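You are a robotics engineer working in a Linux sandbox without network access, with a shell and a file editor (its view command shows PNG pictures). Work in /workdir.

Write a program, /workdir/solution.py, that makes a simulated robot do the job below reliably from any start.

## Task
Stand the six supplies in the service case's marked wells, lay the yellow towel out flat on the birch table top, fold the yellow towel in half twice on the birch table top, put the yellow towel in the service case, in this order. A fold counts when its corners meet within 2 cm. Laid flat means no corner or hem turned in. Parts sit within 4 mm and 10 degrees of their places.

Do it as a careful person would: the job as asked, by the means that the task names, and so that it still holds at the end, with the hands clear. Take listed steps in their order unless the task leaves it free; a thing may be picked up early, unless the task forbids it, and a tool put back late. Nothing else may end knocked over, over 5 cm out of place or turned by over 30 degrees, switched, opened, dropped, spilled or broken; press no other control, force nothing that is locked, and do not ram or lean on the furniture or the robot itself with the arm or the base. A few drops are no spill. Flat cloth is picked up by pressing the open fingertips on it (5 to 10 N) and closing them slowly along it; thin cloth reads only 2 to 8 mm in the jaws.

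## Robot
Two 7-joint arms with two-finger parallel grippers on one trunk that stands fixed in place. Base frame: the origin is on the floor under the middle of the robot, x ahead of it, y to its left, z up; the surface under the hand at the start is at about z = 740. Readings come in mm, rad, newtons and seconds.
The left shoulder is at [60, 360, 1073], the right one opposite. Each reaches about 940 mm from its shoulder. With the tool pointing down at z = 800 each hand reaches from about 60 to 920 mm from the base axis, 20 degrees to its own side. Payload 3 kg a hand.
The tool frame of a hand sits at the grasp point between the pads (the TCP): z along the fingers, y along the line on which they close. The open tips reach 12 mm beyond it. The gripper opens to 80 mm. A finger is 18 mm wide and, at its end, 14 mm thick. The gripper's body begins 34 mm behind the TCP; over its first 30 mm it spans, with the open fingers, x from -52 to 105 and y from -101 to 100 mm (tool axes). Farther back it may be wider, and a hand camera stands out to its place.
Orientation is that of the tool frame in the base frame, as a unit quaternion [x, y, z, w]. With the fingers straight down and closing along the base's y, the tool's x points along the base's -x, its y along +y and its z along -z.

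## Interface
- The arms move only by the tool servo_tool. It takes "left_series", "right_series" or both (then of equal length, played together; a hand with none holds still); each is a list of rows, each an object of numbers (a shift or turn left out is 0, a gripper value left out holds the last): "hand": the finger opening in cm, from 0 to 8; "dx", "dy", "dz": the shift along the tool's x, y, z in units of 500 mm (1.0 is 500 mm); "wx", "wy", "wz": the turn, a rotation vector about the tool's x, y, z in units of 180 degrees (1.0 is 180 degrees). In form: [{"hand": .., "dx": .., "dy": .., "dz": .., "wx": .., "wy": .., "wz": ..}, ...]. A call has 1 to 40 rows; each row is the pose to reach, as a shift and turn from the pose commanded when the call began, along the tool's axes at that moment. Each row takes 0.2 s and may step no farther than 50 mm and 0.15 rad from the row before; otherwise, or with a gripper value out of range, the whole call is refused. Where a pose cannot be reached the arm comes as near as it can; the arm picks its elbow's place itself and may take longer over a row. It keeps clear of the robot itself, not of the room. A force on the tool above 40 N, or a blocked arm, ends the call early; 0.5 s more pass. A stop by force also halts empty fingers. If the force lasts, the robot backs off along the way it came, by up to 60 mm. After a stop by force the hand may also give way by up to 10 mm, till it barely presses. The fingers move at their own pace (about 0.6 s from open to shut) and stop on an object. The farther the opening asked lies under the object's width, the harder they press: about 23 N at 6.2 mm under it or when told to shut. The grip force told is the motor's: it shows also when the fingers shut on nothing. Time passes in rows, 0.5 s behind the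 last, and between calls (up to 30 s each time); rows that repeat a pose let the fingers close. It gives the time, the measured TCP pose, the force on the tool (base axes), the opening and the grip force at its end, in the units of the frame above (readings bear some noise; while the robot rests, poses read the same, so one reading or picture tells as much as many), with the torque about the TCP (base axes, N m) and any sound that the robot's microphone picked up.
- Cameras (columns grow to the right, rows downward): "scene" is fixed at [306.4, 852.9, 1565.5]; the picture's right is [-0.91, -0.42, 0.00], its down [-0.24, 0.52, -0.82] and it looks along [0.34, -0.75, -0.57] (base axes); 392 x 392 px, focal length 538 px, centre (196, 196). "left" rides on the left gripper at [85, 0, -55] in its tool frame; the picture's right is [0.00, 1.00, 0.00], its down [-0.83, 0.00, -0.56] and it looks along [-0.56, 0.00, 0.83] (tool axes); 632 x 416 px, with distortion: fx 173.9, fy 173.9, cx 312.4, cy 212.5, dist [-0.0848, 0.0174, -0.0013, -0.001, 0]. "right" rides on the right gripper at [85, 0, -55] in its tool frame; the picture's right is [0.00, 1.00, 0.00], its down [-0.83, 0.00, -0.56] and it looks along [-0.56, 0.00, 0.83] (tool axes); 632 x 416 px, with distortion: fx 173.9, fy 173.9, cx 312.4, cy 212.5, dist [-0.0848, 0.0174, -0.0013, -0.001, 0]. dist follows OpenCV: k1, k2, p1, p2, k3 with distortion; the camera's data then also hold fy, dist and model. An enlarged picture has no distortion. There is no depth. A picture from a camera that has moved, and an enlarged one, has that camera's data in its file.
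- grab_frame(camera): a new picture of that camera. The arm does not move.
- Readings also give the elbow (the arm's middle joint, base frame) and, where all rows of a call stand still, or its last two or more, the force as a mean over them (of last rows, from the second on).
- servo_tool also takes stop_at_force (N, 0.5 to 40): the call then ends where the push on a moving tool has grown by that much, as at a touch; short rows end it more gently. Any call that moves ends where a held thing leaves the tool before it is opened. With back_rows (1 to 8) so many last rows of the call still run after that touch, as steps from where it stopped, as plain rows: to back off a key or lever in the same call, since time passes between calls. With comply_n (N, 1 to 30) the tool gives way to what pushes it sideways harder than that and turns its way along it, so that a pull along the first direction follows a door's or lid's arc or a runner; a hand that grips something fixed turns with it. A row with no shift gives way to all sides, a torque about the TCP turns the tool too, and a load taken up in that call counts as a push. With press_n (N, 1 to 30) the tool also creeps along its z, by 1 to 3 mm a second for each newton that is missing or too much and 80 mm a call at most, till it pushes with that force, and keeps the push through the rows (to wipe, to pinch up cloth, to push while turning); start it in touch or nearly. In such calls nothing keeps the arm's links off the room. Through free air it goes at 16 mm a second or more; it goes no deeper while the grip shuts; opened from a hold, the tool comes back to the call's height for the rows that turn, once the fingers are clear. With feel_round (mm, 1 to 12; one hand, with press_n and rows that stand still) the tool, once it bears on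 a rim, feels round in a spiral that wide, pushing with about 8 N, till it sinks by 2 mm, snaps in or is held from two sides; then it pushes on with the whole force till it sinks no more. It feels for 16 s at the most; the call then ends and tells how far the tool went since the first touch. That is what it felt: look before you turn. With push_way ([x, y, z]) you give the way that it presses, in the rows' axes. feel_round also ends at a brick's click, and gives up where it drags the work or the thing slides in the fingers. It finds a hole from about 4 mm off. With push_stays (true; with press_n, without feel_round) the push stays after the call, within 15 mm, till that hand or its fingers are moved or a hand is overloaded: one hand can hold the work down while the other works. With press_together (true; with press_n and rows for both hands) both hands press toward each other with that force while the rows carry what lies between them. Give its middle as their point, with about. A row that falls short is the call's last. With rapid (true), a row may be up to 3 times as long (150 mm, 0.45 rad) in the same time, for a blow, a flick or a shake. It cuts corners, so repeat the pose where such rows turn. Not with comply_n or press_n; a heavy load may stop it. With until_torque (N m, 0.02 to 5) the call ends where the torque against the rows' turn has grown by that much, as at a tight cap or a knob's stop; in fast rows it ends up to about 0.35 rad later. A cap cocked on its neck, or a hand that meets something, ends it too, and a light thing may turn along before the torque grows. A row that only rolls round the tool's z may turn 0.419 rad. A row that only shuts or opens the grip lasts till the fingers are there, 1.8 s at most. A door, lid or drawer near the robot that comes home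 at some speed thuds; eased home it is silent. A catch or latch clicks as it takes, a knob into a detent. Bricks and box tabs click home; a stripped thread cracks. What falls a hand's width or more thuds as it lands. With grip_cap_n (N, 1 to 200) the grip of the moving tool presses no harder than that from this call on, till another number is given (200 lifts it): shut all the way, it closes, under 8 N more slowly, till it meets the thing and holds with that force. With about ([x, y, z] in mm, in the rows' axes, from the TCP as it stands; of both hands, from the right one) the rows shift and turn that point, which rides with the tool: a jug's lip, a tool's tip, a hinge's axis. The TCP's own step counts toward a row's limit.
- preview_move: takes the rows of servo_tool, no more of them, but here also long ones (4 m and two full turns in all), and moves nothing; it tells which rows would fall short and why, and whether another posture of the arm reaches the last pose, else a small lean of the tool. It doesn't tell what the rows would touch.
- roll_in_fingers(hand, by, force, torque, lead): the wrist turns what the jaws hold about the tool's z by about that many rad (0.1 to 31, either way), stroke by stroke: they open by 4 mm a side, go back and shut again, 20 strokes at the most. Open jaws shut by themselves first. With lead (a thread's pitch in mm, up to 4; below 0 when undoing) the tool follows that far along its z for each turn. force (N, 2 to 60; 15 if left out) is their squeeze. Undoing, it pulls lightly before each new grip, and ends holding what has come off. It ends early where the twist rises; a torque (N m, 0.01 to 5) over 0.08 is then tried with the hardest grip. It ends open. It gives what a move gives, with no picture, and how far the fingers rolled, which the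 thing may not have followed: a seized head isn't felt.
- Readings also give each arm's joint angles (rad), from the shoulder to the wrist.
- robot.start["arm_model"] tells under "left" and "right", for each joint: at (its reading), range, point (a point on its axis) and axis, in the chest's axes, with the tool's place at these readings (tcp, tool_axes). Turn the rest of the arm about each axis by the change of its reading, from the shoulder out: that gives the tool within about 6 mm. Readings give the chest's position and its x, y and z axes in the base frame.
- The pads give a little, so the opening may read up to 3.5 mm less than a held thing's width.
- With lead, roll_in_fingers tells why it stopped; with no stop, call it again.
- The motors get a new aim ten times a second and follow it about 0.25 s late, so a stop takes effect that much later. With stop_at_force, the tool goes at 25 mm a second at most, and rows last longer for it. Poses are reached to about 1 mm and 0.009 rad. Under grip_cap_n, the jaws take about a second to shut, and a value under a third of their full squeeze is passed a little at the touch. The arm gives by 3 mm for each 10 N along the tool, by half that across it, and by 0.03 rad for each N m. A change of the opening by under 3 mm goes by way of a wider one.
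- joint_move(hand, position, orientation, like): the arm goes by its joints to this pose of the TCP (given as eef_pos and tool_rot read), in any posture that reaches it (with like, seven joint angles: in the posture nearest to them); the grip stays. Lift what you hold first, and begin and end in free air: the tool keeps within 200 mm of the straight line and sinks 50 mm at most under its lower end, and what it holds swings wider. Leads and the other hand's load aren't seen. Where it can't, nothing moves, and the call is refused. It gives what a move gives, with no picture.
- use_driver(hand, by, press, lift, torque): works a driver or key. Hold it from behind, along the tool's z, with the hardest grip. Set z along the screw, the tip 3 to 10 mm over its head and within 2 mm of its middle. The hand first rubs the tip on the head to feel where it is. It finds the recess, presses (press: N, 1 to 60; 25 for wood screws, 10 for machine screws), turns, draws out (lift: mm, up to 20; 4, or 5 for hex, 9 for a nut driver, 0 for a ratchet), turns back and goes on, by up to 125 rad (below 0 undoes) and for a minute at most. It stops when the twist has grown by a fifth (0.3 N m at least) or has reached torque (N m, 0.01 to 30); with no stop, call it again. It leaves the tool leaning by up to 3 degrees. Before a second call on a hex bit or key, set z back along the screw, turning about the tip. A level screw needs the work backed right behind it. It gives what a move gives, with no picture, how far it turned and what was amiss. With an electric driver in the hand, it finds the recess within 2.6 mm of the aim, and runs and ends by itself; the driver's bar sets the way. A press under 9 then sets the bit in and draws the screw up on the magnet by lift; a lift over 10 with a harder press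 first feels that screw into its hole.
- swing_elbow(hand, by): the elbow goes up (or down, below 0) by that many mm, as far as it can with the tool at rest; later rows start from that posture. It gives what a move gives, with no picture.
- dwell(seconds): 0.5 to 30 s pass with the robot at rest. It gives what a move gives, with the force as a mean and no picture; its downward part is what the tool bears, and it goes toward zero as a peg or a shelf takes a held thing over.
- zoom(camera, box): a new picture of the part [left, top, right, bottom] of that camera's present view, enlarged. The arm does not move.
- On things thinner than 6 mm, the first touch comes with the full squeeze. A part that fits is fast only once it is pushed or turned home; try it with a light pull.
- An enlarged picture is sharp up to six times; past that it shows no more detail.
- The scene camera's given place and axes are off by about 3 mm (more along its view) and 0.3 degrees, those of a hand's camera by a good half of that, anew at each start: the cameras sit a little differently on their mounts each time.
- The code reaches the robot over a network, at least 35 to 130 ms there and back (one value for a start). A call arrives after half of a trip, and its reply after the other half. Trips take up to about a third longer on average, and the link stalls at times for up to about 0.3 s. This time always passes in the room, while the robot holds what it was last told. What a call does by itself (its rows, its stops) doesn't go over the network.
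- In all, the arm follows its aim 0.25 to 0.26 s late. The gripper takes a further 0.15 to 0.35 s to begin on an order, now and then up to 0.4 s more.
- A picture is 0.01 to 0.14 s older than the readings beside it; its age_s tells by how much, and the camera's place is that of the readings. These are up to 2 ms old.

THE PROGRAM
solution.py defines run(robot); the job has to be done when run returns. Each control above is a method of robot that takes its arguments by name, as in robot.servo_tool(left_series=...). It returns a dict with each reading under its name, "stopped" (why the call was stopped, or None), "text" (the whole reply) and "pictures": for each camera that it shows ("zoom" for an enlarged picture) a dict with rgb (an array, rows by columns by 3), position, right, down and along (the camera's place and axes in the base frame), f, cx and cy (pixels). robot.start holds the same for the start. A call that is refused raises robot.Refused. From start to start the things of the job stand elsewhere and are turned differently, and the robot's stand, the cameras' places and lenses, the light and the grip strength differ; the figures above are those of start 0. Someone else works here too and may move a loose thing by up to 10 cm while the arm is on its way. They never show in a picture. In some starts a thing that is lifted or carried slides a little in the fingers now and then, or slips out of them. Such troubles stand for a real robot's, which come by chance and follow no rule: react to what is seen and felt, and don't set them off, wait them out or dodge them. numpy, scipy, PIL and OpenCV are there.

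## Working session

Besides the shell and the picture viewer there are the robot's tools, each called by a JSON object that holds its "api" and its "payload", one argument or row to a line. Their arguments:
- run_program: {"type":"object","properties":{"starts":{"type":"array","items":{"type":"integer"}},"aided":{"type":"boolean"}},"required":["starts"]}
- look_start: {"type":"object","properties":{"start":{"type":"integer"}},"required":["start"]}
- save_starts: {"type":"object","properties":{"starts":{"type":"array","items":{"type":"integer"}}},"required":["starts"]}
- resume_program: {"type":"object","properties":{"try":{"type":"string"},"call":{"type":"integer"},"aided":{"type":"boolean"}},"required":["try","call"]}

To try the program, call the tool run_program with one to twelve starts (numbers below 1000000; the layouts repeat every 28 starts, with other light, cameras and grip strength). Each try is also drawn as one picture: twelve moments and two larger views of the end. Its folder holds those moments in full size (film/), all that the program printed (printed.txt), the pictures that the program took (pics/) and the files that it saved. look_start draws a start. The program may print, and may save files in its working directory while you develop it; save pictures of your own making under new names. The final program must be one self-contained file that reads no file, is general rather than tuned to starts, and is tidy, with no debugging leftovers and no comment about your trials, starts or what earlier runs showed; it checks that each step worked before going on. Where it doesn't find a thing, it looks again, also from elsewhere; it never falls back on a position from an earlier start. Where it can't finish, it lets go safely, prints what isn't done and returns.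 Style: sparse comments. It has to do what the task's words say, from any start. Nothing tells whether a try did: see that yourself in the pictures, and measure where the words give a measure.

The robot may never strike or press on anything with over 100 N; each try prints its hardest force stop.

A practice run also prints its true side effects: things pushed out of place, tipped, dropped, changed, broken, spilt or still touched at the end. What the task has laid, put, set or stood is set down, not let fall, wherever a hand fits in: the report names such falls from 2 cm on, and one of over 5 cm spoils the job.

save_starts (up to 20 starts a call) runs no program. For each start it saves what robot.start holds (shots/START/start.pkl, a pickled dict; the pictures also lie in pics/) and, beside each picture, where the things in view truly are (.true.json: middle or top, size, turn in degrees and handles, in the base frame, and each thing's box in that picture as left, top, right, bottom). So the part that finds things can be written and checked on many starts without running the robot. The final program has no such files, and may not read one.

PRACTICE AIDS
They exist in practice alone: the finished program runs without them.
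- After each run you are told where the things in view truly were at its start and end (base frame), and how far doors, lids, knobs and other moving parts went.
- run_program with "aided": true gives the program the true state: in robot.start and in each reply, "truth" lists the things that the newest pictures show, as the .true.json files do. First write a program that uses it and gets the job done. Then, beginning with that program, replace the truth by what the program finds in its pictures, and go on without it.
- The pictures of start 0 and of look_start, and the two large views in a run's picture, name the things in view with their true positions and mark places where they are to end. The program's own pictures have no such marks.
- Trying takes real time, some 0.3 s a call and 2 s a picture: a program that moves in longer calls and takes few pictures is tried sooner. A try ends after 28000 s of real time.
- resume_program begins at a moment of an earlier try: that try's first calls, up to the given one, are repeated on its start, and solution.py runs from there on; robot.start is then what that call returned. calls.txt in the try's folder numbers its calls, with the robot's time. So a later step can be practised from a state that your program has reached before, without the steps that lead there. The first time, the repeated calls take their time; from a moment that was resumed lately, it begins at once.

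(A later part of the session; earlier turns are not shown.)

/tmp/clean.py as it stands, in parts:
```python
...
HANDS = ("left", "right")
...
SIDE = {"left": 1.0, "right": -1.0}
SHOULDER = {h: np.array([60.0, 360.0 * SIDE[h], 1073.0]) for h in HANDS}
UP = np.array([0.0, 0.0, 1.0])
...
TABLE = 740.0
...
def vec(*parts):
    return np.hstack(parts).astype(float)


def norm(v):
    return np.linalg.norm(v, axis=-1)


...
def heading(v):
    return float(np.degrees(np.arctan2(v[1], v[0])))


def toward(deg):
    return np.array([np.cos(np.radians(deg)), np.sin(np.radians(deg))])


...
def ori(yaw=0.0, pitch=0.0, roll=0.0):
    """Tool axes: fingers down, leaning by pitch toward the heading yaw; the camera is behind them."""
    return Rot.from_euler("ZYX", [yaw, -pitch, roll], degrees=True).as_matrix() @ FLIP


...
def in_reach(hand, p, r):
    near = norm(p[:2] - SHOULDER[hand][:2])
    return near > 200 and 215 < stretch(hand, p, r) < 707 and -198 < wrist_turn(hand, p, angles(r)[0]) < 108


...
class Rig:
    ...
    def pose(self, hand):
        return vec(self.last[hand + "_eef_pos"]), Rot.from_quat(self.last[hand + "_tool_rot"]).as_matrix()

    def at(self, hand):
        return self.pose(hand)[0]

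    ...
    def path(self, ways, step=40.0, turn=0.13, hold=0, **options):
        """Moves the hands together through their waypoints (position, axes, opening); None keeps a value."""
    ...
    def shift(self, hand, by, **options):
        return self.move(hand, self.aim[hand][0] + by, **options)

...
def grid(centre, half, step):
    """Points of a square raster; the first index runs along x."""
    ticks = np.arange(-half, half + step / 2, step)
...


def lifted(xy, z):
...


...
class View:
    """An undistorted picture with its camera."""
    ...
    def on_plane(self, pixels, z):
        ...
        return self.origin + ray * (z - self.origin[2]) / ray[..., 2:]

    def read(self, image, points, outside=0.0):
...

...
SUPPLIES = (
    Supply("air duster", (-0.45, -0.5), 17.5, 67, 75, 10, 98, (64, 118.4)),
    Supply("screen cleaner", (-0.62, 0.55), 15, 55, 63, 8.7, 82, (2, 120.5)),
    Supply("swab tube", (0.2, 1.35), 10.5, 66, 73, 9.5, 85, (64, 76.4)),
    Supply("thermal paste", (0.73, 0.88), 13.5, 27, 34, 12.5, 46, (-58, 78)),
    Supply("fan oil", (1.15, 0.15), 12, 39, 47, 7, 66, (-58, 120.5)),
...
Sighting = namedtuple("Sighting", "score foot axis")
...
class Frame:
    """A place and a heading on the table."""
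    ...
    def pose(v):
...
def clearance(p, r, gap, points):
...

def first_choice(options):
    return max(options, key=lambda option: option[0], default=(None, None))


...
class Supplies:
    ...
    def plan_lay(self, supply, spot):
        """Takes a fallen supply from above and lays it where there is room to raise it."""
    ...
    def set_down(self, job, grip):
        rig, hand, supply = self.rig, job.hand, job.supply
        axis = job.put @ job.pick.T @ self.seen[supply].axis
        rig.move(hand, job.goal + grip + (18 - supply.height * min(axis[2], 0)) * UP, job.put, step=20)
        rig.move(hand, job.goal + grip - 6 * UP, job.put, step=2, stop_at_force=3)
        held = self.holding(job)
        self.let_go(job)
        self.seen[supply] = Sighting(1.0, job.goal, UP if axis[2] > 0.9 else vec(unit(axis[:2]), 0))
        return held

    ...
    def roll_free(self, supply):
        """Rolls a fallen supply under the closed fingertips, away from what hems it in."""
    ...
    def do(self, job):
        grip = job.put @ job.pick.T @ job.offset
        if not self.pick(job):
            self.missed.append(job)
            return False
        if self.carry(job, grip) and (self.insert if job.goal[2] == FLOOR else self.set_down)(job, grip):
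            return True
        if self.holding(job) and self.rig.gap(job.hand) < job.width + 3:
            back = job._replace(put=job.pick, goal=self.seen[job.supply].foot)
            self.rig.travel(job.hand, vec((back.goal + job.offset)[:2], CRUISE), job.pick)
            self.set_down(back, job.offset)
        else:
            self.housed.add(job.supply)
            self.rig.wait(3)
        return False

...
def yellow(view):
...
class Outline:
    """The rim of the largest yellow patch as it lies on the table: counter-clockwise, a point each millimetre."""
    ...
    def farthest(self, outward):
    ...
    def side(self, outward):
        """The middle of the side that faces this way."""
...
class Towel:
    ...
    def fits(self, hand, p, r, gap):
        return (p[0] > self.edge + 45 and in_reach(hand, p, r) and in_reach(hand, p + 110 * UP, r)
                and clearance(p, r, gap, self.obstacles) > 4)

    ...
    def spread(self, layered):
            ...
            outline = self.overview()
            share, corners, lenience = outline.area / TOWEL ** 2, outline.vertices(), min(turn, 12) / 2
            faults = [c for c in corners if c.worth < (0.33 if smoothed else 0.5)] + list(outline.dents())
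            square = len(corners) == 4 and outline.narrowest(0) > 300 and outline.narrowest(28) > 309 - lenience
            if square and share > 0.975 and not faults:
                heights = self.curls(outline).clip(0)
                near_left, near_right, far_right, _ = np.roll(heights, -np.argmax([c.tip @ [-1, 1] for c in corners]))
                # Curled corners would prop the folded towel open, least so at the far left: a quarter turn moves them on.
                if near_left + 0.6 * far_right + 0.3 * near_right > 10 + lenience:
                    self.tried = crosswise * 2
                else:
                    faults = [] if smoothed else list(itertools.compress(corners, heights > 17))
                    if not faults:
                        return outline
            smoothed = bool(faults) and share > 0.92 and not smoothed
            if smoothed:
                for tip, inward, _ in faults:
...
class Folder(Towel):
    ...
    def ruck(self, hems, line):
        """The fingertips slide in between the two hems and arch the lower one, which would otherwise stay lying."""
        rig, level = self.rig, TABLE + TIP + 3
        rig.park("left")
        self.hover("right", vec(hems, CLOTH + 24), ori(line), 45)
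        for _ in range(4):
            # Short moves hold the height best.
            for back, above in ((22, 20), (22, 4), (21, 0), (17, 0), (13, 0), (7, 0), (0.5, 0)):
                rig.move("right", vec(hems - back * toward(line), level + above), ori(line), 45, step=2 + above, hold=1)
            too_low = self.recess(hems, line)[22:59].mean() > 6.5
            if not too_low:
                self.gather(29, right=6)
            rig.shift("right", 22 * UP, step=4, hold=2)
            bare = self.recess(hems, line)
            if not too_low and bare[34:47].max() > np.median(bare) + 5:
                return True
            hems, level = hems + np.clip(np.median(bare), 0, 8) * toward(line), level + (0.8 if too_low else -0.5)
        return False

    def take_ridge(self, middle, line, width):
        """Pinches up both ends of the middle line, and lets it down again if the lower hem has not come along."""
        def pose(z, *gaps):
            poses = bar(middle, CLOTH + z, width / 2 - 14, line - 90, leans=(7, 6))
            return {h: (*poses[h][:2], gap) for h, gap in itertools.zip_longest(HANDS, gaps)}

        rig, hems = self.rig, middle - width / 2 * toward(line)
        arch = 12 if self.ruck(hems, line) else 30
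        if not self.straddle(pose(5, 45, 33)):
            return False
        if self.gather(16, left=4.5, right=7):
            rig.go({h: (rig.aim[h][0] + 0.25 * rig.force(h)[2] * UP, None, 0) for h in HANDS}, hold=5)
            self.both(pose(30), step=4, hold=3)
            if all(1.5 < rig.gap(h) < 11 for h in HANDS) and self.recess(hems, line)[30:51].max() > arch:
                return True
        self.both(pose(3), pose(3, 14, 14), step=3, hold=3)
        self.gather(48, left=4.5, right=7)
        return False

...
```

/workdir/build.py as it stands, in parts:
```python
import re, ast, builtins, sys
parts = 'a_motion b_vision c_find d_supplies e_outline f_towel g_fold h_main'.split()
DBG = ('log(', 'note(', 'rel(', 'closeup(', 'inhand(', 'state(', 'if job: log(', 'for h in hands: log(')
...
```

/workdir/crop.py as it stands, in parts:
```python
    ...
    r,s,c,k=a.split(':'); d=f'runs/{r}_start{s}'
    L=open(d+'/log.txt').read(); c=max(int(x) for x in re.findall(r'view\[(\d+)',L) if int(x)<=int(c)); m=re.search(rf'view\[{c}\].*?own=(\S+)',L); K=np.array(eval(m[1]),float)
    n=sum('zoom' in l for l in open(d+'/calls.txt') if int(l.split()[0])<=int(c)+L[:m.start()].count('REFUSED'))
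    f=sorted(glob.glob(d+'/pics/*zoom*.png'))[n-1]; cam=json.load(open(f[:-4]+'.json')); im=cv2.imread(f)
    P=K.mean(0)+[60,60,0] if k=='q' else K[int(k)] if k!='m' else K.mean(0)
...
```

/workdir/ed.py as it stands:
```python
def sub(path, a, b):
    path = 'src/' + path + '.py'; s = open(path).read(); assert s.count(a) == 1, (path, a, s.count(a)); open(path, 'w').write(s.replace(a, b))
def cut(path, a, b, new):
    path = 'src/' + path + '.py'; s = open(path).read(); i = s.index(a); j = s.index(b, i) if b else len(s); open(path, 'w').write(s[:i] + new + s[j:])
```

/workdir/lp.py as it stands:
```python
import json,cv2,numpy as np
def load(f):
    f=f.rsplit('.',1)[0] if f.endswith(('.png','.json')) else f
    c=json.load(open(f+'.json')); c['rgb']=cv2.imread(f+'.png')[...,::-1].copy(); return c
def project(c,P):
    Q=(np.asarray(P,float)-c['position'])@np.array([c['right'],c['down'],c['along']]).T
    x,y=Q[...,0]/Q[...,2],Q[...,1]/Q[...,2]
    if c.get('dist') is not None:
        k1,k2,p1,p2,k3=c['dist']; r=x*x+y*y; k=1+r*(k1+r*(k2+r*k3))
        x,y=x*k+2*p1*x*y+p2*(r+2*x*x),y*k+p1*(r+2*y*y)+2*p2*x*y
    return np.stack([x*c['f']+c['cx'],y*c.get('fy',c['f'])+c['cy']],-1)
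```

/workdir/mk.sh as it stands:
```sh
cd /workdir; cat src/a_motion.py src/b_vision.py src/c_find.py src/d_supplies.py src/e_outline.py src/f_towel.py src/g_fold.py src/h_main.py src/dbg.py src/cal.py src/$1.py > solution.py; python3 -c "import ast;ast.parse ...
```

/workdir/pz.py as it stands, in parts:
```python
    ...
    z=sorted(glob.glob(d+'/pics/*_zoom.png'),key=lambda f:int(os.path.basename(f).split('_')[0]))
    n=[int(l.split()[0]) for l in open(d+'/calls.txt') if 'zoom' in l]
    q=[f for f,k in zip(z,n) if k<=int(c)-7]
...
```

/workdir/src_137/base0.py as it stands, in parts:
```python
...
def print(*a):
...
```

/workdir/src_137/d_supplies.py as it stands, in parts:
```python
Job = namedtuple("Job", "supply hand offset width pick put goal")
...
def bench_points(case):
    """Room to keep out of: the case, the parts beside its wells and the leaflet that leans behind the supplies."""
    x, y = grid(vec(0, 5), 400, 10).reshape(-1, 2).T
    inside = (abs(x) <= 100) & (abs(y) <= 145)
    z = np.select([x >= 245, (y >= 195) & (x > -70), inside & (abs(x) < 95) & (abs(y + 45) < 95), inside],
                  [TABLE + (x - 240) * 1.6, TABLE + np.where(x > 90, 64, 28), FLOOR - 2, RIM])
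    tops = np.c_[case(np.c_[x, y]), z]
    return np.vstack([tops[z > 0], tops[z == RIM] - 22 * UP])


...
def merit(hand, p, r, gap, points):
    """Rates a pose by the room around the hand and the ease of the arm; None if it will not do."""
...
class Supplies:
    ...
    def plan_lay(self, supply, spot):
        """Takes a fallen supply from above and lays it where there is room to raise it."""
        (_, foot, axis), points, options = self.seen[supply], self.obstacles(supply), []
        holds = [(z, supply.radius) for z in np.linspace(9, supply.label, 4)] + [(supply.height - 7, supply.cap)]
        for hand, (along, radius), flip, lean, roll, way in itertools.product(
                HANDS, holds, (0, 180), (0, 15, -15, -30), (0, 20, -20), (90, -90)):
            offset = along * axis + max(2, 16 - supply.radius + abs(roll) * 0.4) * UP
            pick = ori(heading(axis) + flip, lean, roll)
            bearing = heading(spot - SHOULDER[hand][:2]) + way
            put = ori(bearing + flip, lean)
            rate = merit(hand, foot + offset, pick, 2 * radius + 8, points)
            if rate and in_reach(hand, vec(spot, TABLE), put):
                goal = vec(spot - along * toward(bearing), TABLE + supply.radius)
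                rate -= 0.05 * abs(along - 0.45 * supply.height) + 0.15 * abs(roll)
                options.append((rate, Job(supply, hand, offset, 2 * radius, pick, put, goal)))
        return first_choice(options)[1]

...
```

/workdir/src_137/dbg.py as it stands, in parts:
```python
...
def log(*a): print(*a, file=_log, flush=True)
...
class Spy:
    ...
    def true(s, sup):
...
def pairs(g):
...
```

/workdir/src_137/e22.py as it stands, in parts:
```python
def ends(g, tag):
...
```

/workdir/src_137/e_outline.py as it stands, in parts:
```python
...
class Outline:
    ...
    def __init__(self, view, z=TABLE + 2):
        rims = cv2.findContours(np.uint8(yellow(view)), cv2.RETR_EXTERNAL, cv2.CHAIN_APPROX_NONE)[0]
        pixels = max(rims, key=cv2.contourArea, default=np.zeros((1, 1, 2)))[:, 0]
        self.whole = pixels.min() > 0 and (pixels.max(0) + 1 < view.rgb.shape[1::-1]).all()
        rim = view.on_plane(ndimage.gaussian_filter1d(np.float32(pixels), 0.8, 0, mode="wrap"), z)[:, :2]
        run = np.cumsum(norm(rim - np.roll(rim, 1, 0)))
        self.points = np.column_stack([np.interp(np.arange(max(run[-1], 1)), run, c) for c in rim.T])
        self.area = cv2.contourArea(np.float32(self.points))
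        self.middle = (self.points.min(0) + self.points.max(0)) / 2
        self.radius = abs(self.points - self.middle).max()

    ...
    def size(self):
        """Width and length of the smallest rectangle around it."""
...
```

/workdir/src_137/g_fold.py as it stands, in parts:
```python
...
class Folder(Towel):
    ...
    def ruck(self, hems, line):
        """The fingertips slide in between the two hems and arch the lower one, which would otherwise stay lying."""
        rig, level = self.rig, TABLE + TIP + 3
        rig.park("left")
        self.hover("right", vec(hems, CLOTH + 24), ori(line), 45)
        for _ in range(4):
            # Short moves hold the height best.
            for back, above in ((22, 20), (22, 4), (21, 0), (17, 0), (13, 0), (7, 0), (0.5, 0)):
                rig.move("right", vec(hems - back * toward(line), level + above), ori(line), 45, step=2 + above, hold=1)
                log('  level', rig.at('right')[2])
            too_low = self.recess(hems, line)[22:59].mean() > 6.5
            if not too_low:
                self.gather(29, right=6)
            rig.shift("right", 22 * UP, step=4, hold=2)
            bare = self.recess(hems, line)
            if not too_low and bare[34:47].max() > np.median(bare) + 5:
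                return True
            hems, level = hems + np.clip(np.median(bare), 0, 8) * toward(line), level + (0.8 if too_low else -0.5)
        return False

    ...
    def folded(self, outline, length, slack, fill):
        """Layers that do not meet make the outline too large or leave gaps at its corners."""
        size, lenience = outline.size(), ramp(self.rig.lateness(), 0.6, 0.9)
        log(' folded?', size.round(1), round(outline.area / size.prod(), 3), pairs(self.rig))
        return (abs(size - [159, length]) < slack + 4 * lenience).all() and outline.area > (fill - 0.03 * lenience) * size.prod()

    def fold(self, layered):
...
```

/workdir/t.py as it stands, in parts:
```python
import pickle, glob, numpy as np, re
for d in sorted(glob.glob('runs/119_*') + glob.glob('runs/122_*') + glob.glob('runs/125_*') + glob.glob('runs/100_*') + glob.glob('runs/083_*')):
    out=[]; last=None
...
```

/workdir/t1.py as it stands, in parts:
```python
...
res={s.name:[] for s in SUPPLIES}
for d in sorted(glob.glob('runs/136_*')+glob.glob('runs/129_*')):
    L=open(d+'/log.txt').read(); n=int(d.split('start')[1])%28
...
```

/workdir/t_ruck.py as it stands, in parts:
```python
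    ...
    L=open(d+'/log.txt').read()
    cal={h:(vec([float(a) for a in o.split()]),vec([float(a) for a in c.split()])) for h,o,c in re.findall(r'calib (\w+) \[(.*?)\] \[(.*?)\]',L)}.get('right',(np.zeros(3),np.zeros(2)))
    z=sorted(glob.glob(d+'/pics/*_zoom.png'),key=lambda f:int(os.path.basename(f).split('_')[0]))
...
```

```bash
cd /workdir && python3 build.py clean.py >/dev/null && cat > t_top.py <<'E'
import glob,re,sys,pickle,os
from clean import *
from lp import load
def top_mask(view, outline, z):
    tip = outline.farthest(toward(225)).tip
    line = heading(-outline.side(vec(1, 0)).inward)
    local = grid(vec(25, 25), 35, 0.5)
    light = view.read(np.log(np.float32(view.rgb[..., :2]).sum(2) + 8), lifted(Frame(tip, line)(local), z))
    cloth = view.read(np.float32(yellow(view)), lifted(Frame(tip, line)(local), z)) > .5
    steep = ndimage.gaussian_gradient_magnitude(light, 1.6)
    smooth = ndimage.binary_opening(cloth & (steep < float(os.environ.get('T',.006))), iterations=1)
    room = ndimage.distance_transform_edt(smooth) 
    parts, _ = ndimage.label(room > 5)
    top = parts == np.bincount(parts[parts > 0], minlength=2).argmax()
    depth = local[top].sum(1).min(initial=99) / 2 ** .5
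    return depth, norm(local[top]).min(initial=99), light, steep, top
ims=[]
for d in sorted(glob.glob('runs/129_*')+glob.glob('runs/13[068]_*')+glob.glob('runs/125_*')):
    L=open(d+'/log.txt').read(); prev=None
    for m in re.finditer(r'view\[(\d+)\].*?area=(\S+) own=(\S+).*\n folded',L):
        K=np.array(eval(m[3]),float); D=norm(K[:,None]-K).max(); c=int(m[1])
        if float(m[2])>.3 or D>50: continue
        if prev is not None and norm(K-prev).max()<100: continue
        prev=K
        n=sum('zoom' in l for l in open(d+'/calls.txt') if int(l.split()[0])<=c+L[:m.start()].count('REFUSED'))
        f=sorted(glob.glob(d+'/pics/*zoom*.png'))[n-1]
        cal=re.findall(r'calib (\w+) \[(.*?)\] \[(.*?)\]',L); cal={h:(vec([float(x) for x in a.split()]),vec([float(x) for x in b.split()])) for h,a,b in cal}
        view=View(load(f),*cal['left' if K[:,1].mean()>25 else 'right']); o=Outline(view)
        depth,dist,light,steep,top=top_mask(view,o,742)
        t=K[K[:,2].argmax()]
        print(d[5:],c,'D',round(D),'top',round(norm(K-t).max()),'depth',round(depth,1),'dist',round(dist,1),'noise',np.percentile(steep[80:,80:],[50,99]).round(4))
        g=np.uint8(np.clip(128+(light-np.median(light[80:,80:]))*700,0,255)); im=np.dstack([g]*3); im[top,1]=200; im=im[::-1,::-1].copy()
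        cv2.putText(im,f"{d[5:8]}:{d.split('start')[1]} {D:.0f} {depth:.0f}",(1,11),0,.38,(0,0,255)); ims.append(im)
while len(ims)%10: ims.append(ims[0]*0)
cv2.imwrite('v/a.png',np.vstack([np.hstack(ims[i:i+10]) for i in range(0,len(ims),10)]))
E
python3 t_top.py | sort -k8 -n
```

```text
138_start60 423 D 11 top 11 depth 13.8 dist 13.8 noise [0.0036 0.0098]
136_start36 404 D 14 top 14 depth 17.3 dist 18.1 noise [0.0042 0.0098]
138_start40 423 D 14 top 14 depth 17.7 dist 20.6 noise [0.004  0.0092]
129_start0 382 D 13 top 11 depth 18.7 dist 21.0 noise [0.0036 0.0089]
138_start37 372 D 34 top 31 depth 19.8 dist 22.8 noise [0.0036 0.0093]
136_start43 421 D 5 top 5 depth 21.9 dist 23.3 noise [0.0037 0.0097]
125_start3 329 D 18 top 18 depth 23.3 dist 24.0 noise [0.0038 0.009 ]
129_start4 491 D 18 top 17 depth 24.4 dist 25.3 noise [0.0039 0.0098]
130_start33 193 D 11 top 11 depth 25.1 dist 27.4 noise [0.0038 0.009 ]
136_start29 391 D 10 top 9 depth 25.1 dist 28.0 noise [0.0039 0.0092]
136_start45 360 D 23 top 23 depth 25.5 dist 26.8 noise [0.004  0.0109]
138_start38 520 D 13 top 11 depth 25.5 dist 25.8 noise [0.004  0.0103]
138_start56 472 D 7 top 5 depth 25.5 dist 25.5 noise [0.0036 0.0099]
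138_start64 511 D 46 top 35 depth 25.5 dist 26.1 noise [0.0036 0.0085]
125_start14 353 D 18 top 18 depth 29.0 dist 37.2 noise [0.0044 0.0111]
136_start70 409 D 17 top 16 depth 29.0 dist 29.0 noise [0.0041 0.0101]
129_start13 347 D 14 top 14 depth 29.7 dist 30.4 noise [0.0044 0.0107]
136_start44 310 D 14 top 14 depth 30.4 dist 40.6 noise [0.0043 0.0098]
138_start56 432 D 25 top 24 depth 31.5 dist 38.1 noise [0.0036 0.0095]
138_start45 468 D 21 top 21 depth 32.5 dist 42.2 noise [0.004 0.01 ]
136_start36 426 D 10 top 10 depth 33.2 dist 33.5 noise [0.0041 0.0103]
130_start33 228 D 13 top 13 depth 36.4 dist 38.9 noise [0.0036 0.009 ]
136_start63 576 D 14 top 14 depth 36.4 dist 41.0 noise [0.004  0.0102]
136_start29 414 D 10 top 9 depth 36.8 dist 39.1 noise [0.0037 0.0091]
136_start63 623 D 12 top 12 depth 37.5 dist 39.1 noise [0.0038 0.0093]
136_start62 411 D 24 top 23 depth 39.6 dist 44.6 noise [0.0037 0.0101]
125_start16 314 D 9 top 9 depth 40.0 dist 48.7 noise [0.0047 0.0112]
125_start1 263 D 11 top 11 depth 40.7 dist 43.4 noise [0.0036 0.0089]
125_start3 296 D 15 top 15 depth 41.0 dist 50.6 noise [0.0043 0.0103]
136_start36 378 D 13 top 13 depth 41.0 dist 50.2 noise [0.0043 0.01  ]
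138_start62 404 D 14 top 13 depth 42.4 dist 44.1 noise [0.0041 0.0097]
130_start39 220 D 7 top 7 depth 43.1 dist 45.2 noise [0.0035 0.0085]
136_start45 403 D 22 top 22 depth 43.8 dist 47.8 noise [0.0035 0.0093]
138_start60 468 D 6 top 6 depth 44.9 dist 47.6 noise [0.0036 0.0095]
138_start40 467 D 8 top 8 depth 45.3 dist 50.9 noise [0.0039 0.0094]
138_start69 442 D 31 top 31 depth 47.0 dist 49.2 noise [0.0034 0.0091]
130_start39 181 D 10 top 10 depth 47.7 dist 50.1 noise [0.0034 0.0086]
138_start37 347 D 34 top 30 depth 48.1 dist 48.2 noise [0.0038 0.0097]
136_start29 432 D 13 top 13 depth 50.2 dist 56.1 noise [0.0036 0.009 ]
136_start31 415 D 16 top 16 depth 50.2 dist 50.2 noise [0.0041 0.0103]
129_start4 530 D 11 top 9 depth 50.6 dist 50.8 noise [0.0041 0.0102]
136_start43 375 D 12 top 11 depth 50.9 dist 56.0 noise [0.0037 0.0096]
136_start63 605 D 14 top 14 depth 51.6 dist 51.8 noise [0.0038 0.0097]
125_start1 280 D 11 top 11 depth 52.3 dist 53.5 noise [0.0035 0.0089]
129_start13 385 D 8 top 8 depth 52.3 dist 57.9 noise [0.0042 0.0104]
136_start62 456 D 25 top 24 depth 52.3 dist 55.0 noise [0.0038 0.0101]
125_start1 299 D 7 top 5 depth 53.4 dist 53.4 noise [0.0034 0.0086]
130_start30 377 D 23 top 23 depth 53.4 dist 54.1 noise [0.0037 0.0092]
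136_start31 456 D 6 top 6 depth 53.7 dist 54.4 noise [0.0042 0.0113]
136_start40 399 D 40 top 40 depth 54.8 dist 56.2 noise [0.0037 0.0098]
138_start58 392 D 38 top 38 depth 55.5 dist 56.1 noise [0.0037 0.0095]
136_start44 354 D 7 top 7 depth 56.9 dist 60.6 noise [0.0035 0.0093]
136_start62 678 D 23 top 23 depth 58.7 dist 58.7 noise [0.0042 0.0098]
138_start61 594 D 17 top 17 depth 59.0 dist 59.9 noise [0.0034 0.0089]
129_start15 399 D 11 top 10 depth 60.1 dist 61.7 noise [0.0038 0.0102]
129_start15 438 D 17 top 17 depth 61.5 dist 61.5 noise [0.0039 0.0095]
138_start58 345 D 20 top 20 depth 62.6 dist 62.8 noise [0.0038 0.0092]
138_start62 454 D 6 top 6 depth 63.3 dist 63.3 noise [0.004  0.0099]
125_start16 345 D 11 top 11 depth 65.1 dist 65.5 noise [0.0041 0.0102]
138_start45 512 D 21 top 21 depth 65.4 dist 66.8 noise [0.0037 0.0097]
136_start45 383 D 22 top 22 depth 68.6 dist 68.6 noise [0.0037 0.0099]
129_start0 421 D 7 top 7 depth 68.9 dist 69.3 noise [0.0038 0.01  ]
130_start34 387 D 10 top 9 depth 69.7 dist 69.7 noise [0.0035 0.0089]
125_start14 388 D 22 top 22 depth 70.0 dist 78.9 noise [0.0046 0.0126]
136_start70 456 D 15 top 15 depth 70.0 dist 72.1 noise [0.0039 0.0103]
138_start37 391 D 15 top 13 depth 70.0 dist 70.4 noise [0.0035 0.0099]
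138_start45 492 D 21 top 21 depth 70.0 dist 74.3 noise [0.0038 0.0098]
```

View /workdir/v/a.png

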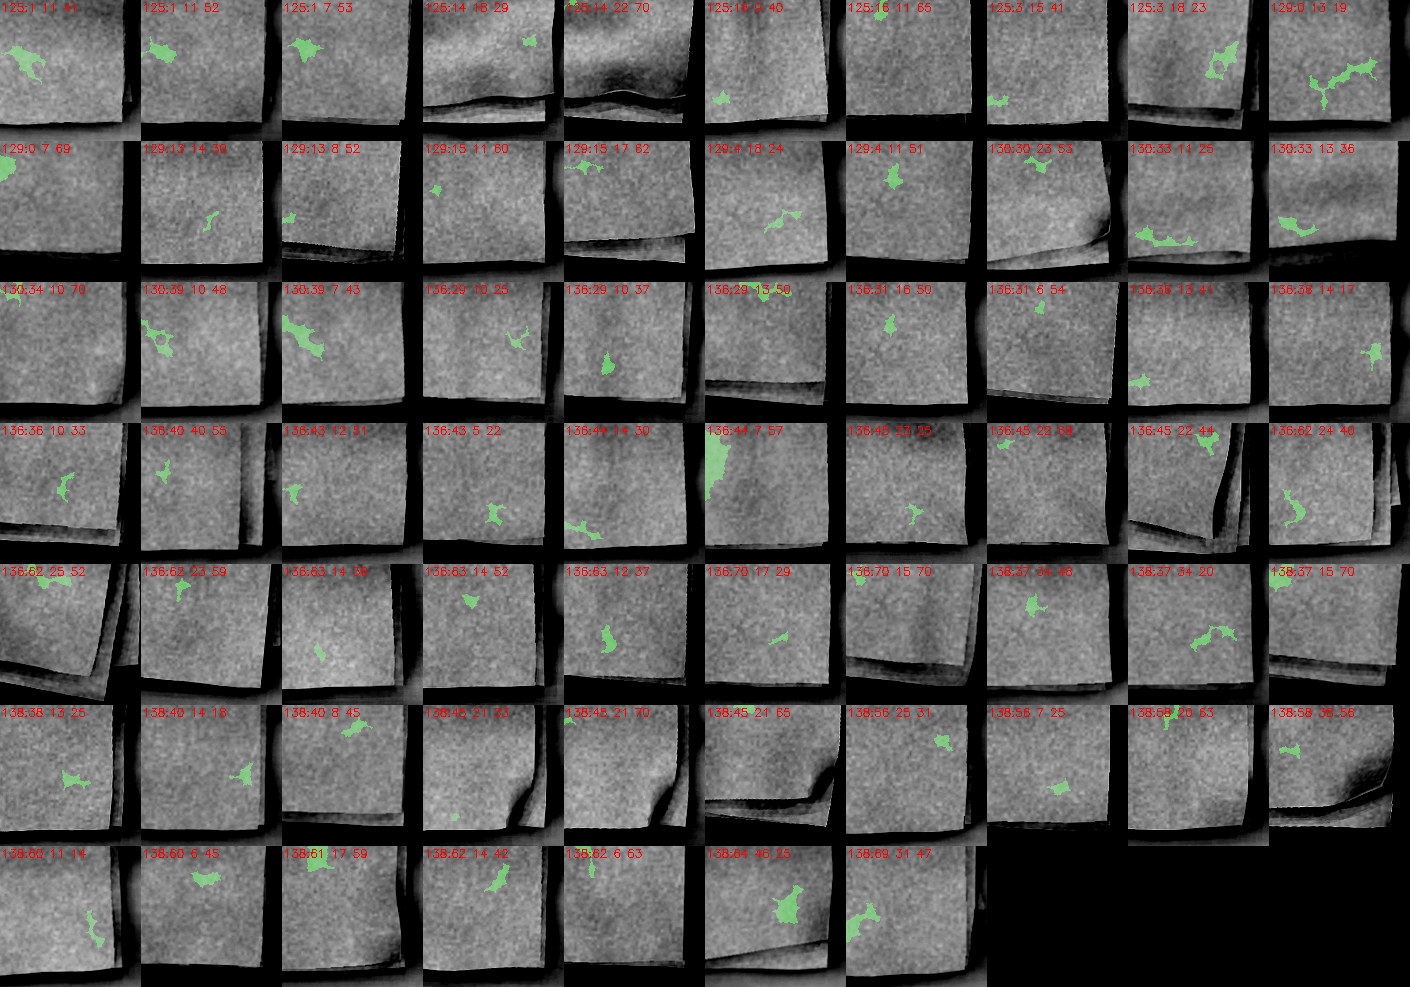

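```bash
cd /workdir && python3 - <<'E'
s=open('t_top.py').read()
a=s.index("    smooth = "); b=s.index("    top = parts")
s=s[:a]+"""    lit = ndimage.gaussian_filter(light, 1) > np.median(light[80:, 80:]) - float(os.environ.get('T',.08))
    parts, _ = ndimage.label(ndimage.binary_opening(lit & cloth, np.ones((9, 9))))
"""+s[b:]
s=s.replace(",'noise',np.percentile(steep[80:,80:],[50,99]).round(4)",",'bay' if K[:,2].min()>745 else 'tab'")
open('t_top.py','w').write(s)
E
python3 t_top.py | sort -k8 -n | tail -32
```

```text
129_start4 530 D 11 top 9 depth 1.4 dist 2.0 bay
130_start39 220 D 7 top 7 depth 1.4 dist 1.4 bay
136_start29 414 D 10 top 9 depth 1.4 dist 1.6 tab
125_start16 345 D 11 top 11 depth 2.1 dist 4.0 bay
138_start60 423 D 11 top 11 depth 2.5 dist 3.5 tab
136_start43 421 D 5 top 5 depth 2.8 dist 3.2 bay
138_start56 472 D 7 top 5 depth 2.8 dist 3.2 bay
130_start33 193 D 11 top 11 depth 3.2 dist 5.0 tab
136_start63 576 D 14 top 14 depth 3.2 dist 4.5 tab
136_start63 605 D 14 top 14 depth 3.2 dist 4.5 tab
138_start62 454 D 6 top 6 depth 3.2 dist 3.4 bay
129_start0 421 D 7 top 7 depth 3.9 dist 5.0 bay
138_start38 520 D 13 top 11 depth 3.9 dist 5.6 tab
136_start63 623 D 12 top 12 depth 4.2 dist 4.5 bay
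130_start34 387 D 10 top 9 depth 4.6 dist 4.9 tab
138_start58 345 D 20 top 20 depth 4.6 dist 4.6 tab
138_start37 391 D 15 top 13 depth 5.7 dist 10.0 bay
130_start33 228 D 13 top 13 depth 6.4 dist 11.5 bay
136_start40 399 D 40 top 40 depth 7.1 dist 12.0 tab
125_start14 353 D 18 top 18 depth 7.8 dist 12.7 tab
129_start13 385 D 8 top 8 depth 7.8 dist 7.8 bay
136_start70 456 D 15 top 15 depth 7.8 dist 9.6 bay
125_start3 329 D 18 top 18 depth 8.1 dist 8.2 bay
136_start29 432 D 13 top 13 depth 8.1 dist 10.8 bay
138_start61 594 D 17 top 17 depth 9.9 dist 10.5 tab
138_start45 468 D 21 top 21 depth 13.1 dist 18.0 tab
138_start45 492 D 21 top 21 depth 13.1 dist 17.7 tab
136_start62 456 D 25 top 24 depth 14.1 dist 15.9 bay
136_start45 403 D 22 top 22 depth 15.2 dist 18.7 bay
138_start45 512 D 21 top 21 depth 16.6 dist 17.1 bay
125_start14 388 D 22 top 22 depth 20.9 dist 25.9 bay
138_start58 392 D 38 top 38 depth 26.5 dist 28.4 bay
```

```bash
cd /workdir && grep -l leaflet shots/2/pics/*.true.json | head -1 | xargs python3 -c "
import json,sys
for t in json.load(open(sys.argv[1])):
    if 'leaflet' in str(t)[:80]: print(t)
" 2>&1 | cut -c1-400; cat src/c_find.py | head -75; ls runs/138_start67/pics | sed -n 60,75p | tr '\n' ' '; python3 zs.py 3 450 300 138:67:58,60,173
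```

```text
Traceback (most recent call last):
  File "<string>", line 3, in <module>
    for t in json.load(open(sys.argv[1])):
                            ~~~~~~~~^^^
IndexError: list index out of range
Supply = namedtuple("Supply", "name tint radius label neck cap height well")
SUPPLIES = (
    Supply("air duster", (-0.45, -0.5), 17.5, 67, 75, 10, 98, (64, 118.4)),
    Supply("screen cleaner", (-0.62, 0.55), 15, 55, 63, 8.7, 82, (2, 120.5)),
    Supply("swab tube", (0.2, 1.35), 10.5, 66, 73, 9.5, 85, (64, 76.4)),
    Supply("thermal paste", (0.73, 0.88), 13.5, 27, 34, 12.5, 46, (-58, 78)),
    Supply("fan oil", (1.15, 0.15), 12, 39, 47, 7, 66, (-58, 120.5)),
    Supply("solder tube", (0.42, -0.63), 9, 53, 60, 8, 72, (2, 76.5)),
)
Sighting = namedtuple("Sighting", "score foot axis")
FLOOR, DECK, RIM = TABLE + 7, TABLE + 28.5, TABLE + 33


class Frame:
    """A place and a heading on the table."""

    def __init__(self, origin, yaw):
        self.origin, self.yaw = vec(origin)[:2], yaw
        self.axes = np.array([toward(yaw), toward(yaw + 90)])

    def __call__(self, *local):
        return self.origin + np.asarray(local[0] if len(local) == 1 else local, float) @ self.axes

    def local(self, points):
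        return (np.asarray(points)[..., :2] - self.origin) @ self.axes.T

    @classmethod
    def through(cls, local, world):
        a, b = (np.asarray(p, float) @ [1, 1j] for p in (local, world))
        yaw = np.degrees(np.angle(np.sum((b - b.mean()) * np.conj(a - a.mean()))))
        return cls(np.mean(world, 0) - cls((0, 0), yaw)(np.mean(local, 0)), yaw)


def ring_score(view, shade, supply, places):
    circle = toward(np.arange(0, 360, 10)).T
    total = 0
    for extra, weight in ((2.3, 1), (-1.2, -1), (5.8, -1)):
        total = total + weight * view.read(shade, lifted(places[..., None, :] + (supply.radius + extra) * circle, DECK))
    return np.clip(total, 0, 1).mean(-1)


def ring_shade(view, supply):
    light = view.rgb.max(-1).astype(np.float32)
    return view.likeness(supply.tint, pale=True) * light / np.maximum(ndimage.maximum_filter(light, 7), 1)


def find_ring(view, supply, near, reach):
    shade = ring_shade(view, supply)
    for half, step in ((reach, 1.5), (1.6, 0.2)):
        places = grid(near, half, step).reshape(-1, 2)
        score = ring_score(view, shade, supply, places)
        near = places[score.argmax()]
    return near, score.max()


def colour_edges(view, supply, foot, axis):
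    """Points on the outline of a supply's label and cap, with their outward directions."""
    sight = unit(foot + axis * supply.height / 2 - view.origin)
    side = unit(np.cross(axis, sight))
    front = np.cross(axis, side)
    turn = np.radians(np.linspace(-75, 75, 9))[:, None]
    spoke, tangent = np.cos(turn) * front + np.sin(turn) * side, np.cos(turn) * side - np.sin(turn) * front
    upward = unit(np.cross(tangent, sight))
    upward *= np.sign(upward @ axis)[:, None]
    points, normals = [], []
    for radius, low, high, near in ((supply.radius, 5, supply.label, 1),
                                    (supply.cap, supply.neck + 1, supply.height, np.sign(sight @ axis))):
        points += [radius * spoke + low * axis, near * radius * spoke + high * axis]
        normals += [-upward, upward]
        for way in (side, -side):
            points.append(radius * way + np.linspace(low + 2, high - 2, 9)[:, None] * axis)
            normals.append(np.tile(way, (9, 1)))
    return np.vstack(points), np.vstack(normals)


154_zoom.png 156_zoom.json 156_zoom.png 168_zoom.json 168_zoom.png 178_zoom.json 178_zoom.png 181_zoom.json 181_zoom.png 183_zoom.json 183_zoom.png 193_zoom.json 193_zoom.png 204_zoom.json 204_zoom.png 206_zoom.json 
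```

View /workdir/v/a.png

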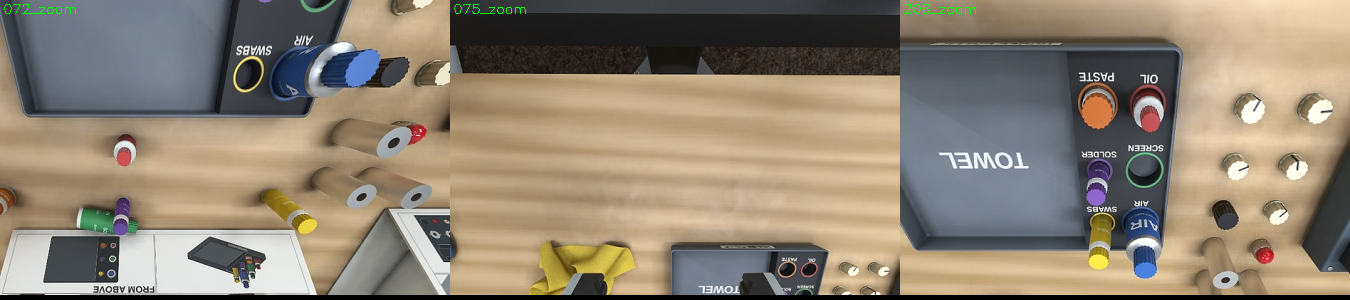

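```bash
cd /workdir && cat > t_fall.py <<'E'
from clean import *
from lp import load
v=View(load('runs/138_start67/pics/072_zoom.png'),vec(.53,1.65,.34),vec(0,0))
h,w=v.rgb.shape[:2]; s=w/450
print(v.rgb.shape, v.on_plane(np.array([[11,229.5],[160,229.5],[297,229.5]])*max(w/450,h/300),740).round())
class R:
    def __getattr__(s,n): return lambda *a,**k: None
for cx,cy in ((621,140),(621,40),(671,90),(621,240)):
  for sup in SUPPLIES[0],SUPPLIES[1],SUPPLIES[3],SUPPLIES[5]:
    S=Supplies(R(),None); S.case=Frame((cx,cy),0); S.housed=set(SUPPLIES)-{sup}; line=''
    for back in (0,15,35):
      for ang in (80,60,20):
        for y in (-200,-140,-70,0,70,140):
            axis=vec(toward(ang),0); mid=vec(S.case(254-back-sup.radius*axis[1]-sup.height/2*axis[0],y),TABLE+sup.radius)
            S.seen={sup:Sighting(1,mid-axis*sup.height/2,axis)}
            line+='L' if S.plan_lay(sup,vec(400,0)) else 'r' if S.roll_free(sup) else '-'
        line+=' '
      line+='| '
    print(cx,cy,sup.name[:5],line)
E
time python3 t_fall.py
```

```text
(415, 632, 3) [[877. -82. 740.]
 [877. 146. 740.]
 [876. 355. 740.]]
621 140 air d -----r L-LLLL LLLLLL | L---rr LLLLLL LLLLLL | L--rrL LLLLLL LLLLLL | 
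621 140 scree ------ LLLLLL LLLLLL | LL--rr L-LLLL LLLLLL | L--rrL LLrLLL LLLLLL | 
621 140 therm ------ L-LLLL LLLLLr | -----r LLLLLL LLLLLL | L---rL r--rrL LLLLLL | 
621 140 solde ------ LLLLLL LLLLLL | ------ L-LLLL LLLLLL | L---rL LL-LLL LLLLLL | 
621 40 air d ------ LLLLLL LLLLLL | L----- LLLLLL LLLLLL | Lrr--L LLL-LL LLLLLL | 
621 40 scree ------ LLLLLL LLLLLL | LL---- LLLLLL LLLLLL | L----L LLL-LL LLLLLL | 
621 40 therm ------ LLL-LL LLLLLr | ------ LLLLLL LLLLLL | L----L rrr-rL LLLLLL | 
621 40 solde ------ LLL-LL LLLLLL | ------ LLLLLL LLLLLL | L----L LLL-LL LLLLLL | 
671 90 air d ------ L---LL LLLLLL | L----- L---LL LLLLLL | L----L LL---L LLLLLL | 
671 90 scree ------ L---LL LLLLLL | L----- L---LL LLLLLL | L----L L----- LLLLLL | 
671 90 therm ------ -----L L--LL- | ------ L---LL L--LLr | L----L -----L LLLLLL | 
671 90 solde ------ ----LL LL-LLL | ------ L---LL LLLLLL | L----L L----L LLLLLL | 
621 240 air d ----rr LLLLLL LLLLLL | L--rrr LLLLLL LLLLLL | L-rrrL LLLLLL LLLLLL | 
621 240 scree -----r LLLLLL LLLLLL | -L-rrr LLLLLL LLLLLL | L-rrrL LLLLLL LLLLLL | 
621 240 therm ------ -LLLLL LLLLLr | ---rrr LLLLLL LLLLLL | L-rrrL -rrrrL LLLLLL | 
621 240 solde ------ -LLLLL LLLLLL | ----r- LLLLLL LLLLLL | L-rrrL LrLLLL LLLLLL | 
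real	0m52.727s
user	0m52.592s
sys	0m0.077s
```

```bash
cd /workdir && python3 - <<'E'
from ed import *
sub('d_supplies',"""        for hand, (along, radius), flip, lean, roll, way in itertools.product(
                HANDS, holds, (0, 180), (0, 15, -15, -30), (0, 20, -20), (90, -90)):
            offset = along * axis + max(2, 16 - supply.radius + abs(roll) * 0.4) * UP
            pick = ori(heading(axis) + flip, lean, roll)
            bearing = heading(spot - SHOULDER[hand][:2]) + way
            put = ori(bearing + flip, lean)
            rate = merit(hand, foot + offset, pick, 2 * radius + 8, points)
            if rate and in_reach(hand, vec(spot, TABLE), put):
                goal = vec(spot - along * toward(bearing), TABLE + supply.radius)
                rate -= 0.05 * abs(along - 0.45 * supply.height) + 0.15 * abs(roll)
                options.append((rate, Job(supply, hand, offset, 2 * radius, pick, put, goal)))
""","""        for hand, (along, radius), flip, skew, lean, roll in itertools.product(
                HANDS, holds, (0, 180), (0, 24, -24), (0, 18, -15, -30), (0, 20, -20)):
            offset = along * axis + max(2, 16 - supply.radius + abs(roll) * 0.4) * UP
            pick = ori(heading(axis) + flip + skew, lean, roll)
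            rate = merit(hand, foot + offset, pick, 2 * radius + 8 + abs(skew) / 4, points)
            if rate:
                yaw = heading(spot - SHOULDER[hand][:2]) - 90 * SIDE[hand]
                goal = vec(spot - along * toward(yaw + flip), TABLE + supply.radius)
                rate -= 0.05 * abs(along - 0.45 * supply.height) + 0.15 * abs(roll) + 0.25 * abs(skew)
                options.append((rate, Job(supply, hand, offset, 2 * radius, pick, ori(yaw, lean), goal)))
""")
sub('d_supplies',"""    z = np.select([x >= 245,""","""    z = np.select([x >= 255,""")
sub('d_supplies',"TABLE + (x - 240) * 1.6","TABLE + (x - 250) * 1.6")
E
python3 build.py clean.py; time python3 t_fall.py; grep -n "plan_raise" -A16 src/d_supplies.py | head -5; grep -h "leaflet" -r runs/138_start69/printed.txt | head -2; python3 - <<'E'
import glob,json
for f in glob.glob('/workdir/shots/*/**/*.true.json',recursive=True):
    for t in (lambda j: j if isinstance(j,list) else list(j.values())[0])(json.load(open(f))):
        if isinstance(t,dict) and 'leaflet' in t.get('name',''): print(f,t); raise SystemExit
E
```

```text
undefined {'trouble'}
unused defs []
1569 lines
(415, 632, 3) [[877. -82. 740.]
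 [877. 146. 740.]
 [876. 355. 740.]]
621 140 air d LLLLLL LLLLLL LLLLLL | LLLLLL LLLLLL LLLLLL | LLLLLL LLLLLL LLLLLL | 
621 140 scree LLLLLL LLLLLL LLLLLL | LLLLLL LLLLLL LLLLLL | LLLLLL LLLLLL LLLLLL | 
621 140 therm L-LLLL LLLLLL LLLLLL | LLLLLL LLLLLL LLLLLL | LLLLLL LLLLLL LLLLLL | 
621 140 solde L-LLLL LLLLLL LLLLLL | LLLLLL LLLLLL LLLLLL | LLLLLL LLLLLL LLLLLL | 
621 40 air d LLLLLL LLLLLL LLLLLL | LLLLLL LLLLLL LLLLLL | LLLLLL LLLLLL LLLLLL | 
621 40 scree LLLLLL LLLLLL LLLLLL | LLLLLL LLLLLL LLLLLL | LLLLLL LLLLLL LLLLLL | 
621 40 therm LLL-LL LLLLLL LLLLLL | LLLLLL LLLLLL LLLLLL | LLLLLL LLLLLL LLLLLL | 
621 40 solde LLL-LL LLLLLL LLLLLL | LLLLLL LLLLLL LLLLLL | LLLLLL LLLLLL LLLLLL | 
671 90 air d L---LL LL-LLL LLLLLL | L---LL LL-LLL LLLLLL | LL--LL LLLLLL LLLLLL | 
671 90 scree -----L LL-LLL LLLLLL | L---LL LL-LLL LLLLLL | L---LL LLLLLL LLLLLL | 
671 90 therm -----L ----LL L--LLL | ----LL L--LLL LL-LLL | L----L LL-LLL LLLLLL | 
671 90 solde -----L L---LL LL-LLL | ----LL LL-LLL LLLLLL | L---LL LL-LLL LLLLLL | 
621 240 air d LLLLLL LLLLLL LLLLLL | LLLLLL LLLLLL LLLLLL | LLLLLL LLLLLL LLLLLL | 
621 240 scree LLLLLL LLLLLL LLLLLL | LLLLLL LLLLLL LLLLLL | LLLLLL LLLLLL LLLLLL | 
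621 240 therm -LLLLL LLLLLL LLLLLL | LLLLLL LLLLLL LLLLLL | LLLLLL LLLLLL LLLLLL | 
621 240 solde -LLLLL LLLLLL LLLLLL | LLLLLL LLLLLL LLLLLL | LLLLLL LLLLLL LLLLLL | 
133:    def plan_raise(self, supply):
134-        """Takes a lying supply at a slant, so that a quarter turn of the hand stands it up on the spot."""
135-        (_, foot, axis), points, options = self.seen[supply], self.obstacles(supply), []
136-        pick, put = ori(heading(axis), -48), ori(heading(axis), 42)
137-        along = max(0.55 * supply.height, 33)
real	0m59.610s
user	0m59.674s
sys	0m0.056s
Traceback (most recent call last):
  File "<stdin>", line 3, in <module>
TypeError: 'float' object is not iterable
```

```bash
cd /workdir && python3 - <<'E'
from ed import *
sub('d_supplies',"""def first_choice(options):""","""def as_put(job, v):
    \"\"\"What becomes of a vector on the supply once the jaws have squared it up and turned it.\"\"\"
    return job.put @ (v @ job.pick * [1, 0, 1])


def first_choice(options):""")
sub('d_supplies',"grip = job.put @ job.pick.T @ job.offset","grip = as_put(job, job.offset)")
sub('d_supplies',"axis = job.put @ job.pick.T @ self.seen[supply].axis","axis = as_put(job, self.seen[supply].axis)")
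sub('f_towel',"""        return (p[0] > self.edge + 45 and in_reach(hand, p, r) and in_reach(hand, p + 110 * UP, r)
                and clearance(p, r, gap, self.obstacles) > 4)""","""        \"\"\"Whether the hand has room there, with no wall of the case between its fingers.\"\"\"
        return (p[0] > self.edge + 45 and in_reach(hand, p, r) and in_reach(hand, p + 110 * UP, r)
                and all(clearance(p, r, opening, self.obstacles) > 4 for opening in (gap, gap / 2, 0)))""")
sub('e_outline',"""        self.whole = pixels""","""        self.view = view
        self.whole = pixels""")
s=open('src/e_outline.py').read().rstrip('\n')+'''

    def setback(self):
        """How far the top layer falls short of the near right corner; its shadow shows where it ends."""
        local, corner = grid(vec(25, 25), 35, 0.5), Frame(self.farthest(toward(225)).tip, heading(-self.side(vec(1, 0)).inward))
        light = self.view.read(self.view.rgb[..., :2].sum(2) * np.float32(yellow(self.view)), lifted(corner(local), TABLE + 2))
        lit = ndimage.gaussian_filter(light, 1) > 0.92 * np.median(light[80:, 80:])
        parts, _ = ndimage.label(ndimage.binary_opening(lit, np.ones((9, 9))))
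        return (local[parts == np.bincount(parts[parts > 0], minlength=2).argmax()] @ toward(45)).min()


'''
open('src/e_outline.py','w').write(s)
sub('g_fold',"""            rig.shift("right", 22 * UP, step=4, hold=2)
""","""            away = [rig.aim["right"][0] + vec(-back * toward(line), up) for back, up in ((0, 4), (12, 7), (12, 22))]
            rig.path({"right": [(p, None, None) for p in away]}, step=4, hold=2)
""")
sub('g_fold',"""        arch = 12 if self.ruck(hems, line) else 30
""","""        arch = 12 if self.ruck(hems, line) else 30
        # Coming from behind, the fingertips brush the upper hem down again.
        p, r, gap = pose(5, 45, 33)["right"]
        brush = [p + vec(ahead * toward(line), up) for ahead, up in ((-20, 40), (30, 40), (30, 0), (0, 0))]
        rig.path({"right": [(q, r, gap) for q in brush]}, step=8)
""")
sub('g_fold',"""                log('  level', rig.at('right')[2])
""","")
sub('g_fold',"""            too_low = self""","""            log('  level', rig.at('right')[2])
            too_low = self""")
sub('g_fold',"""round(outline.area / size.prod(), 3), pairs(self.rig))
        return (abs(size - [159, length]) < slack + 4 * lenience).all() and outline.area > (fill - 0.03 * lenience) * size.prod()
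""","""round(outline.area / size.prod(), 3), round(outline.setback(), 1), pairs(self.rig))
        return ((abs(size - [159, length]) < slack + 4 * lenience).all() and outline.setback() < 12 + 5 * lenience
                and outline.area > (fill - 0.03 * lenience) * size.prod())
""")
sub('f_towel',"near_left + 0.6 * far_right + 0.3 * near_right > 10 + lenience","1.6 * near_left + 0.6 * far_right + 0.3 * near_right > 11 + 0.7 * lenience")
s=open('t_top.py').read()
s=s.replace("if float(m[2])>.3 or D>50: continue","if float(m[2])<.3 and D>50: continue").replace("depth,dist,light,steep,top=top_mask(view,o,742)","dist,_,light,steep,top=top_mask(view,o,742); depth=o.setback()").replace("norm(K-prev).max()<100","norm(K-prev).max()<20")
open('t_top.py','w').write(s)
E
python3 build.py clean.py; python3 t_top.py | sort -k8 -n | tail -32
```

```text
undefined {'trouble'}
unused defs []
1590 lines
125_start1 148 D 317 top 316 depth 4.9 dist 4.9 tab
138_start58 367 D 20 top 20 depth 4.9 dist 5.7 tab
129_start17 340 D 317 top 312 depth 5.3 dist 4.9 tab
138_start40 364 D 317 top 314 depth 5.7 dist 6.0 tab
138_start37 391 D 15 top 13 depth 6.0 dist 5.7 bay
136_start36 313 D 318 top 310 depth 6.4 dist 6.4 tab
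138_start40 377 D 315 top 312 depth 6.4 dist 6.4 tab
130_start33 228 D 13 top 13 depth 6.7 dist 6.4 bay
136_start36 327 D 315 top 307 depth 6.7 dist 6.7 tab
136_start62 434 D 24 top 23 depth 7.1 dist 0.0 tab
125_start14 353 D 18 top 18 depth 7.8 dist 7.8 tab
129_start13 385 D 8 top 8 depth 7.8 dist 7.8 bay
136_start40 399 D 40 top 40 depth 7.8 dist 7.1 tab
136_start70 456 D 15 top 15 depth 7.8 dist 7.8 bay
125_start3 329 D 18 top 18 depth 8.1 dist 8.1 bay
136_start29 432 D 13 top 13 depth 8.1 dist 8.1 bay
125_start14 372 D 18 top 18 depth 9.5 dist 9.5 tab
138_start62 340 D 318 top 308 depth 9.5 dist 9.5 tab
138_start61 594 D 17 top 17 depth 9.9 dist 9.9 tab
125_start3 115 D 318 top 312 depth 10.3 dist 9.5 tab
138_start62 352 D 315 top 305 depth 10.3 dist 10.3 tab
125_start3 127 D 316 top 311 depth 10.6 dist 9.9 tab
136_start62 604 D 316 top 311 depth 10.6 dist 10.6 tab
138_start64 458 D 317 top 308 depth 12.0 dist 12.0 tab
138_start45 468 D 21 top 21 depth 13.4 dist 13.1 tab
138_start45 492 D 21 top 21 depth 13.4 dist 13.1 tab
136_start62 456 D 25 top 24 depth 14.1 dist 14.1 bay
138_start64 471 D 315 top 306 depth 14.8 dist 14.8 tab
136_start45 403 D 22 top 22 depth 15.2 dist 15.2 bay
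138_start45 512 D 21 top 21 depth 16.6 dist 16.6 bay
125_start14 388 D 22 top 22 depth 20.9 dist 20.9 bay
138_start58 392 D 38 top 38 depth 26.5 dist 26.5 bay
```

```bash
cd /workdir && python3 - <<'E'
from ed import *
sub('f_towel',"1.6 * near_left + 0.6 * far_right + 0.3 * near_right > 11","1.6 * near_left + 0.6 * (far_right + near_right) > 11")
sub('e20',"1400","1150")
E
sh mk.sh e20
```

```text
(no output)
```

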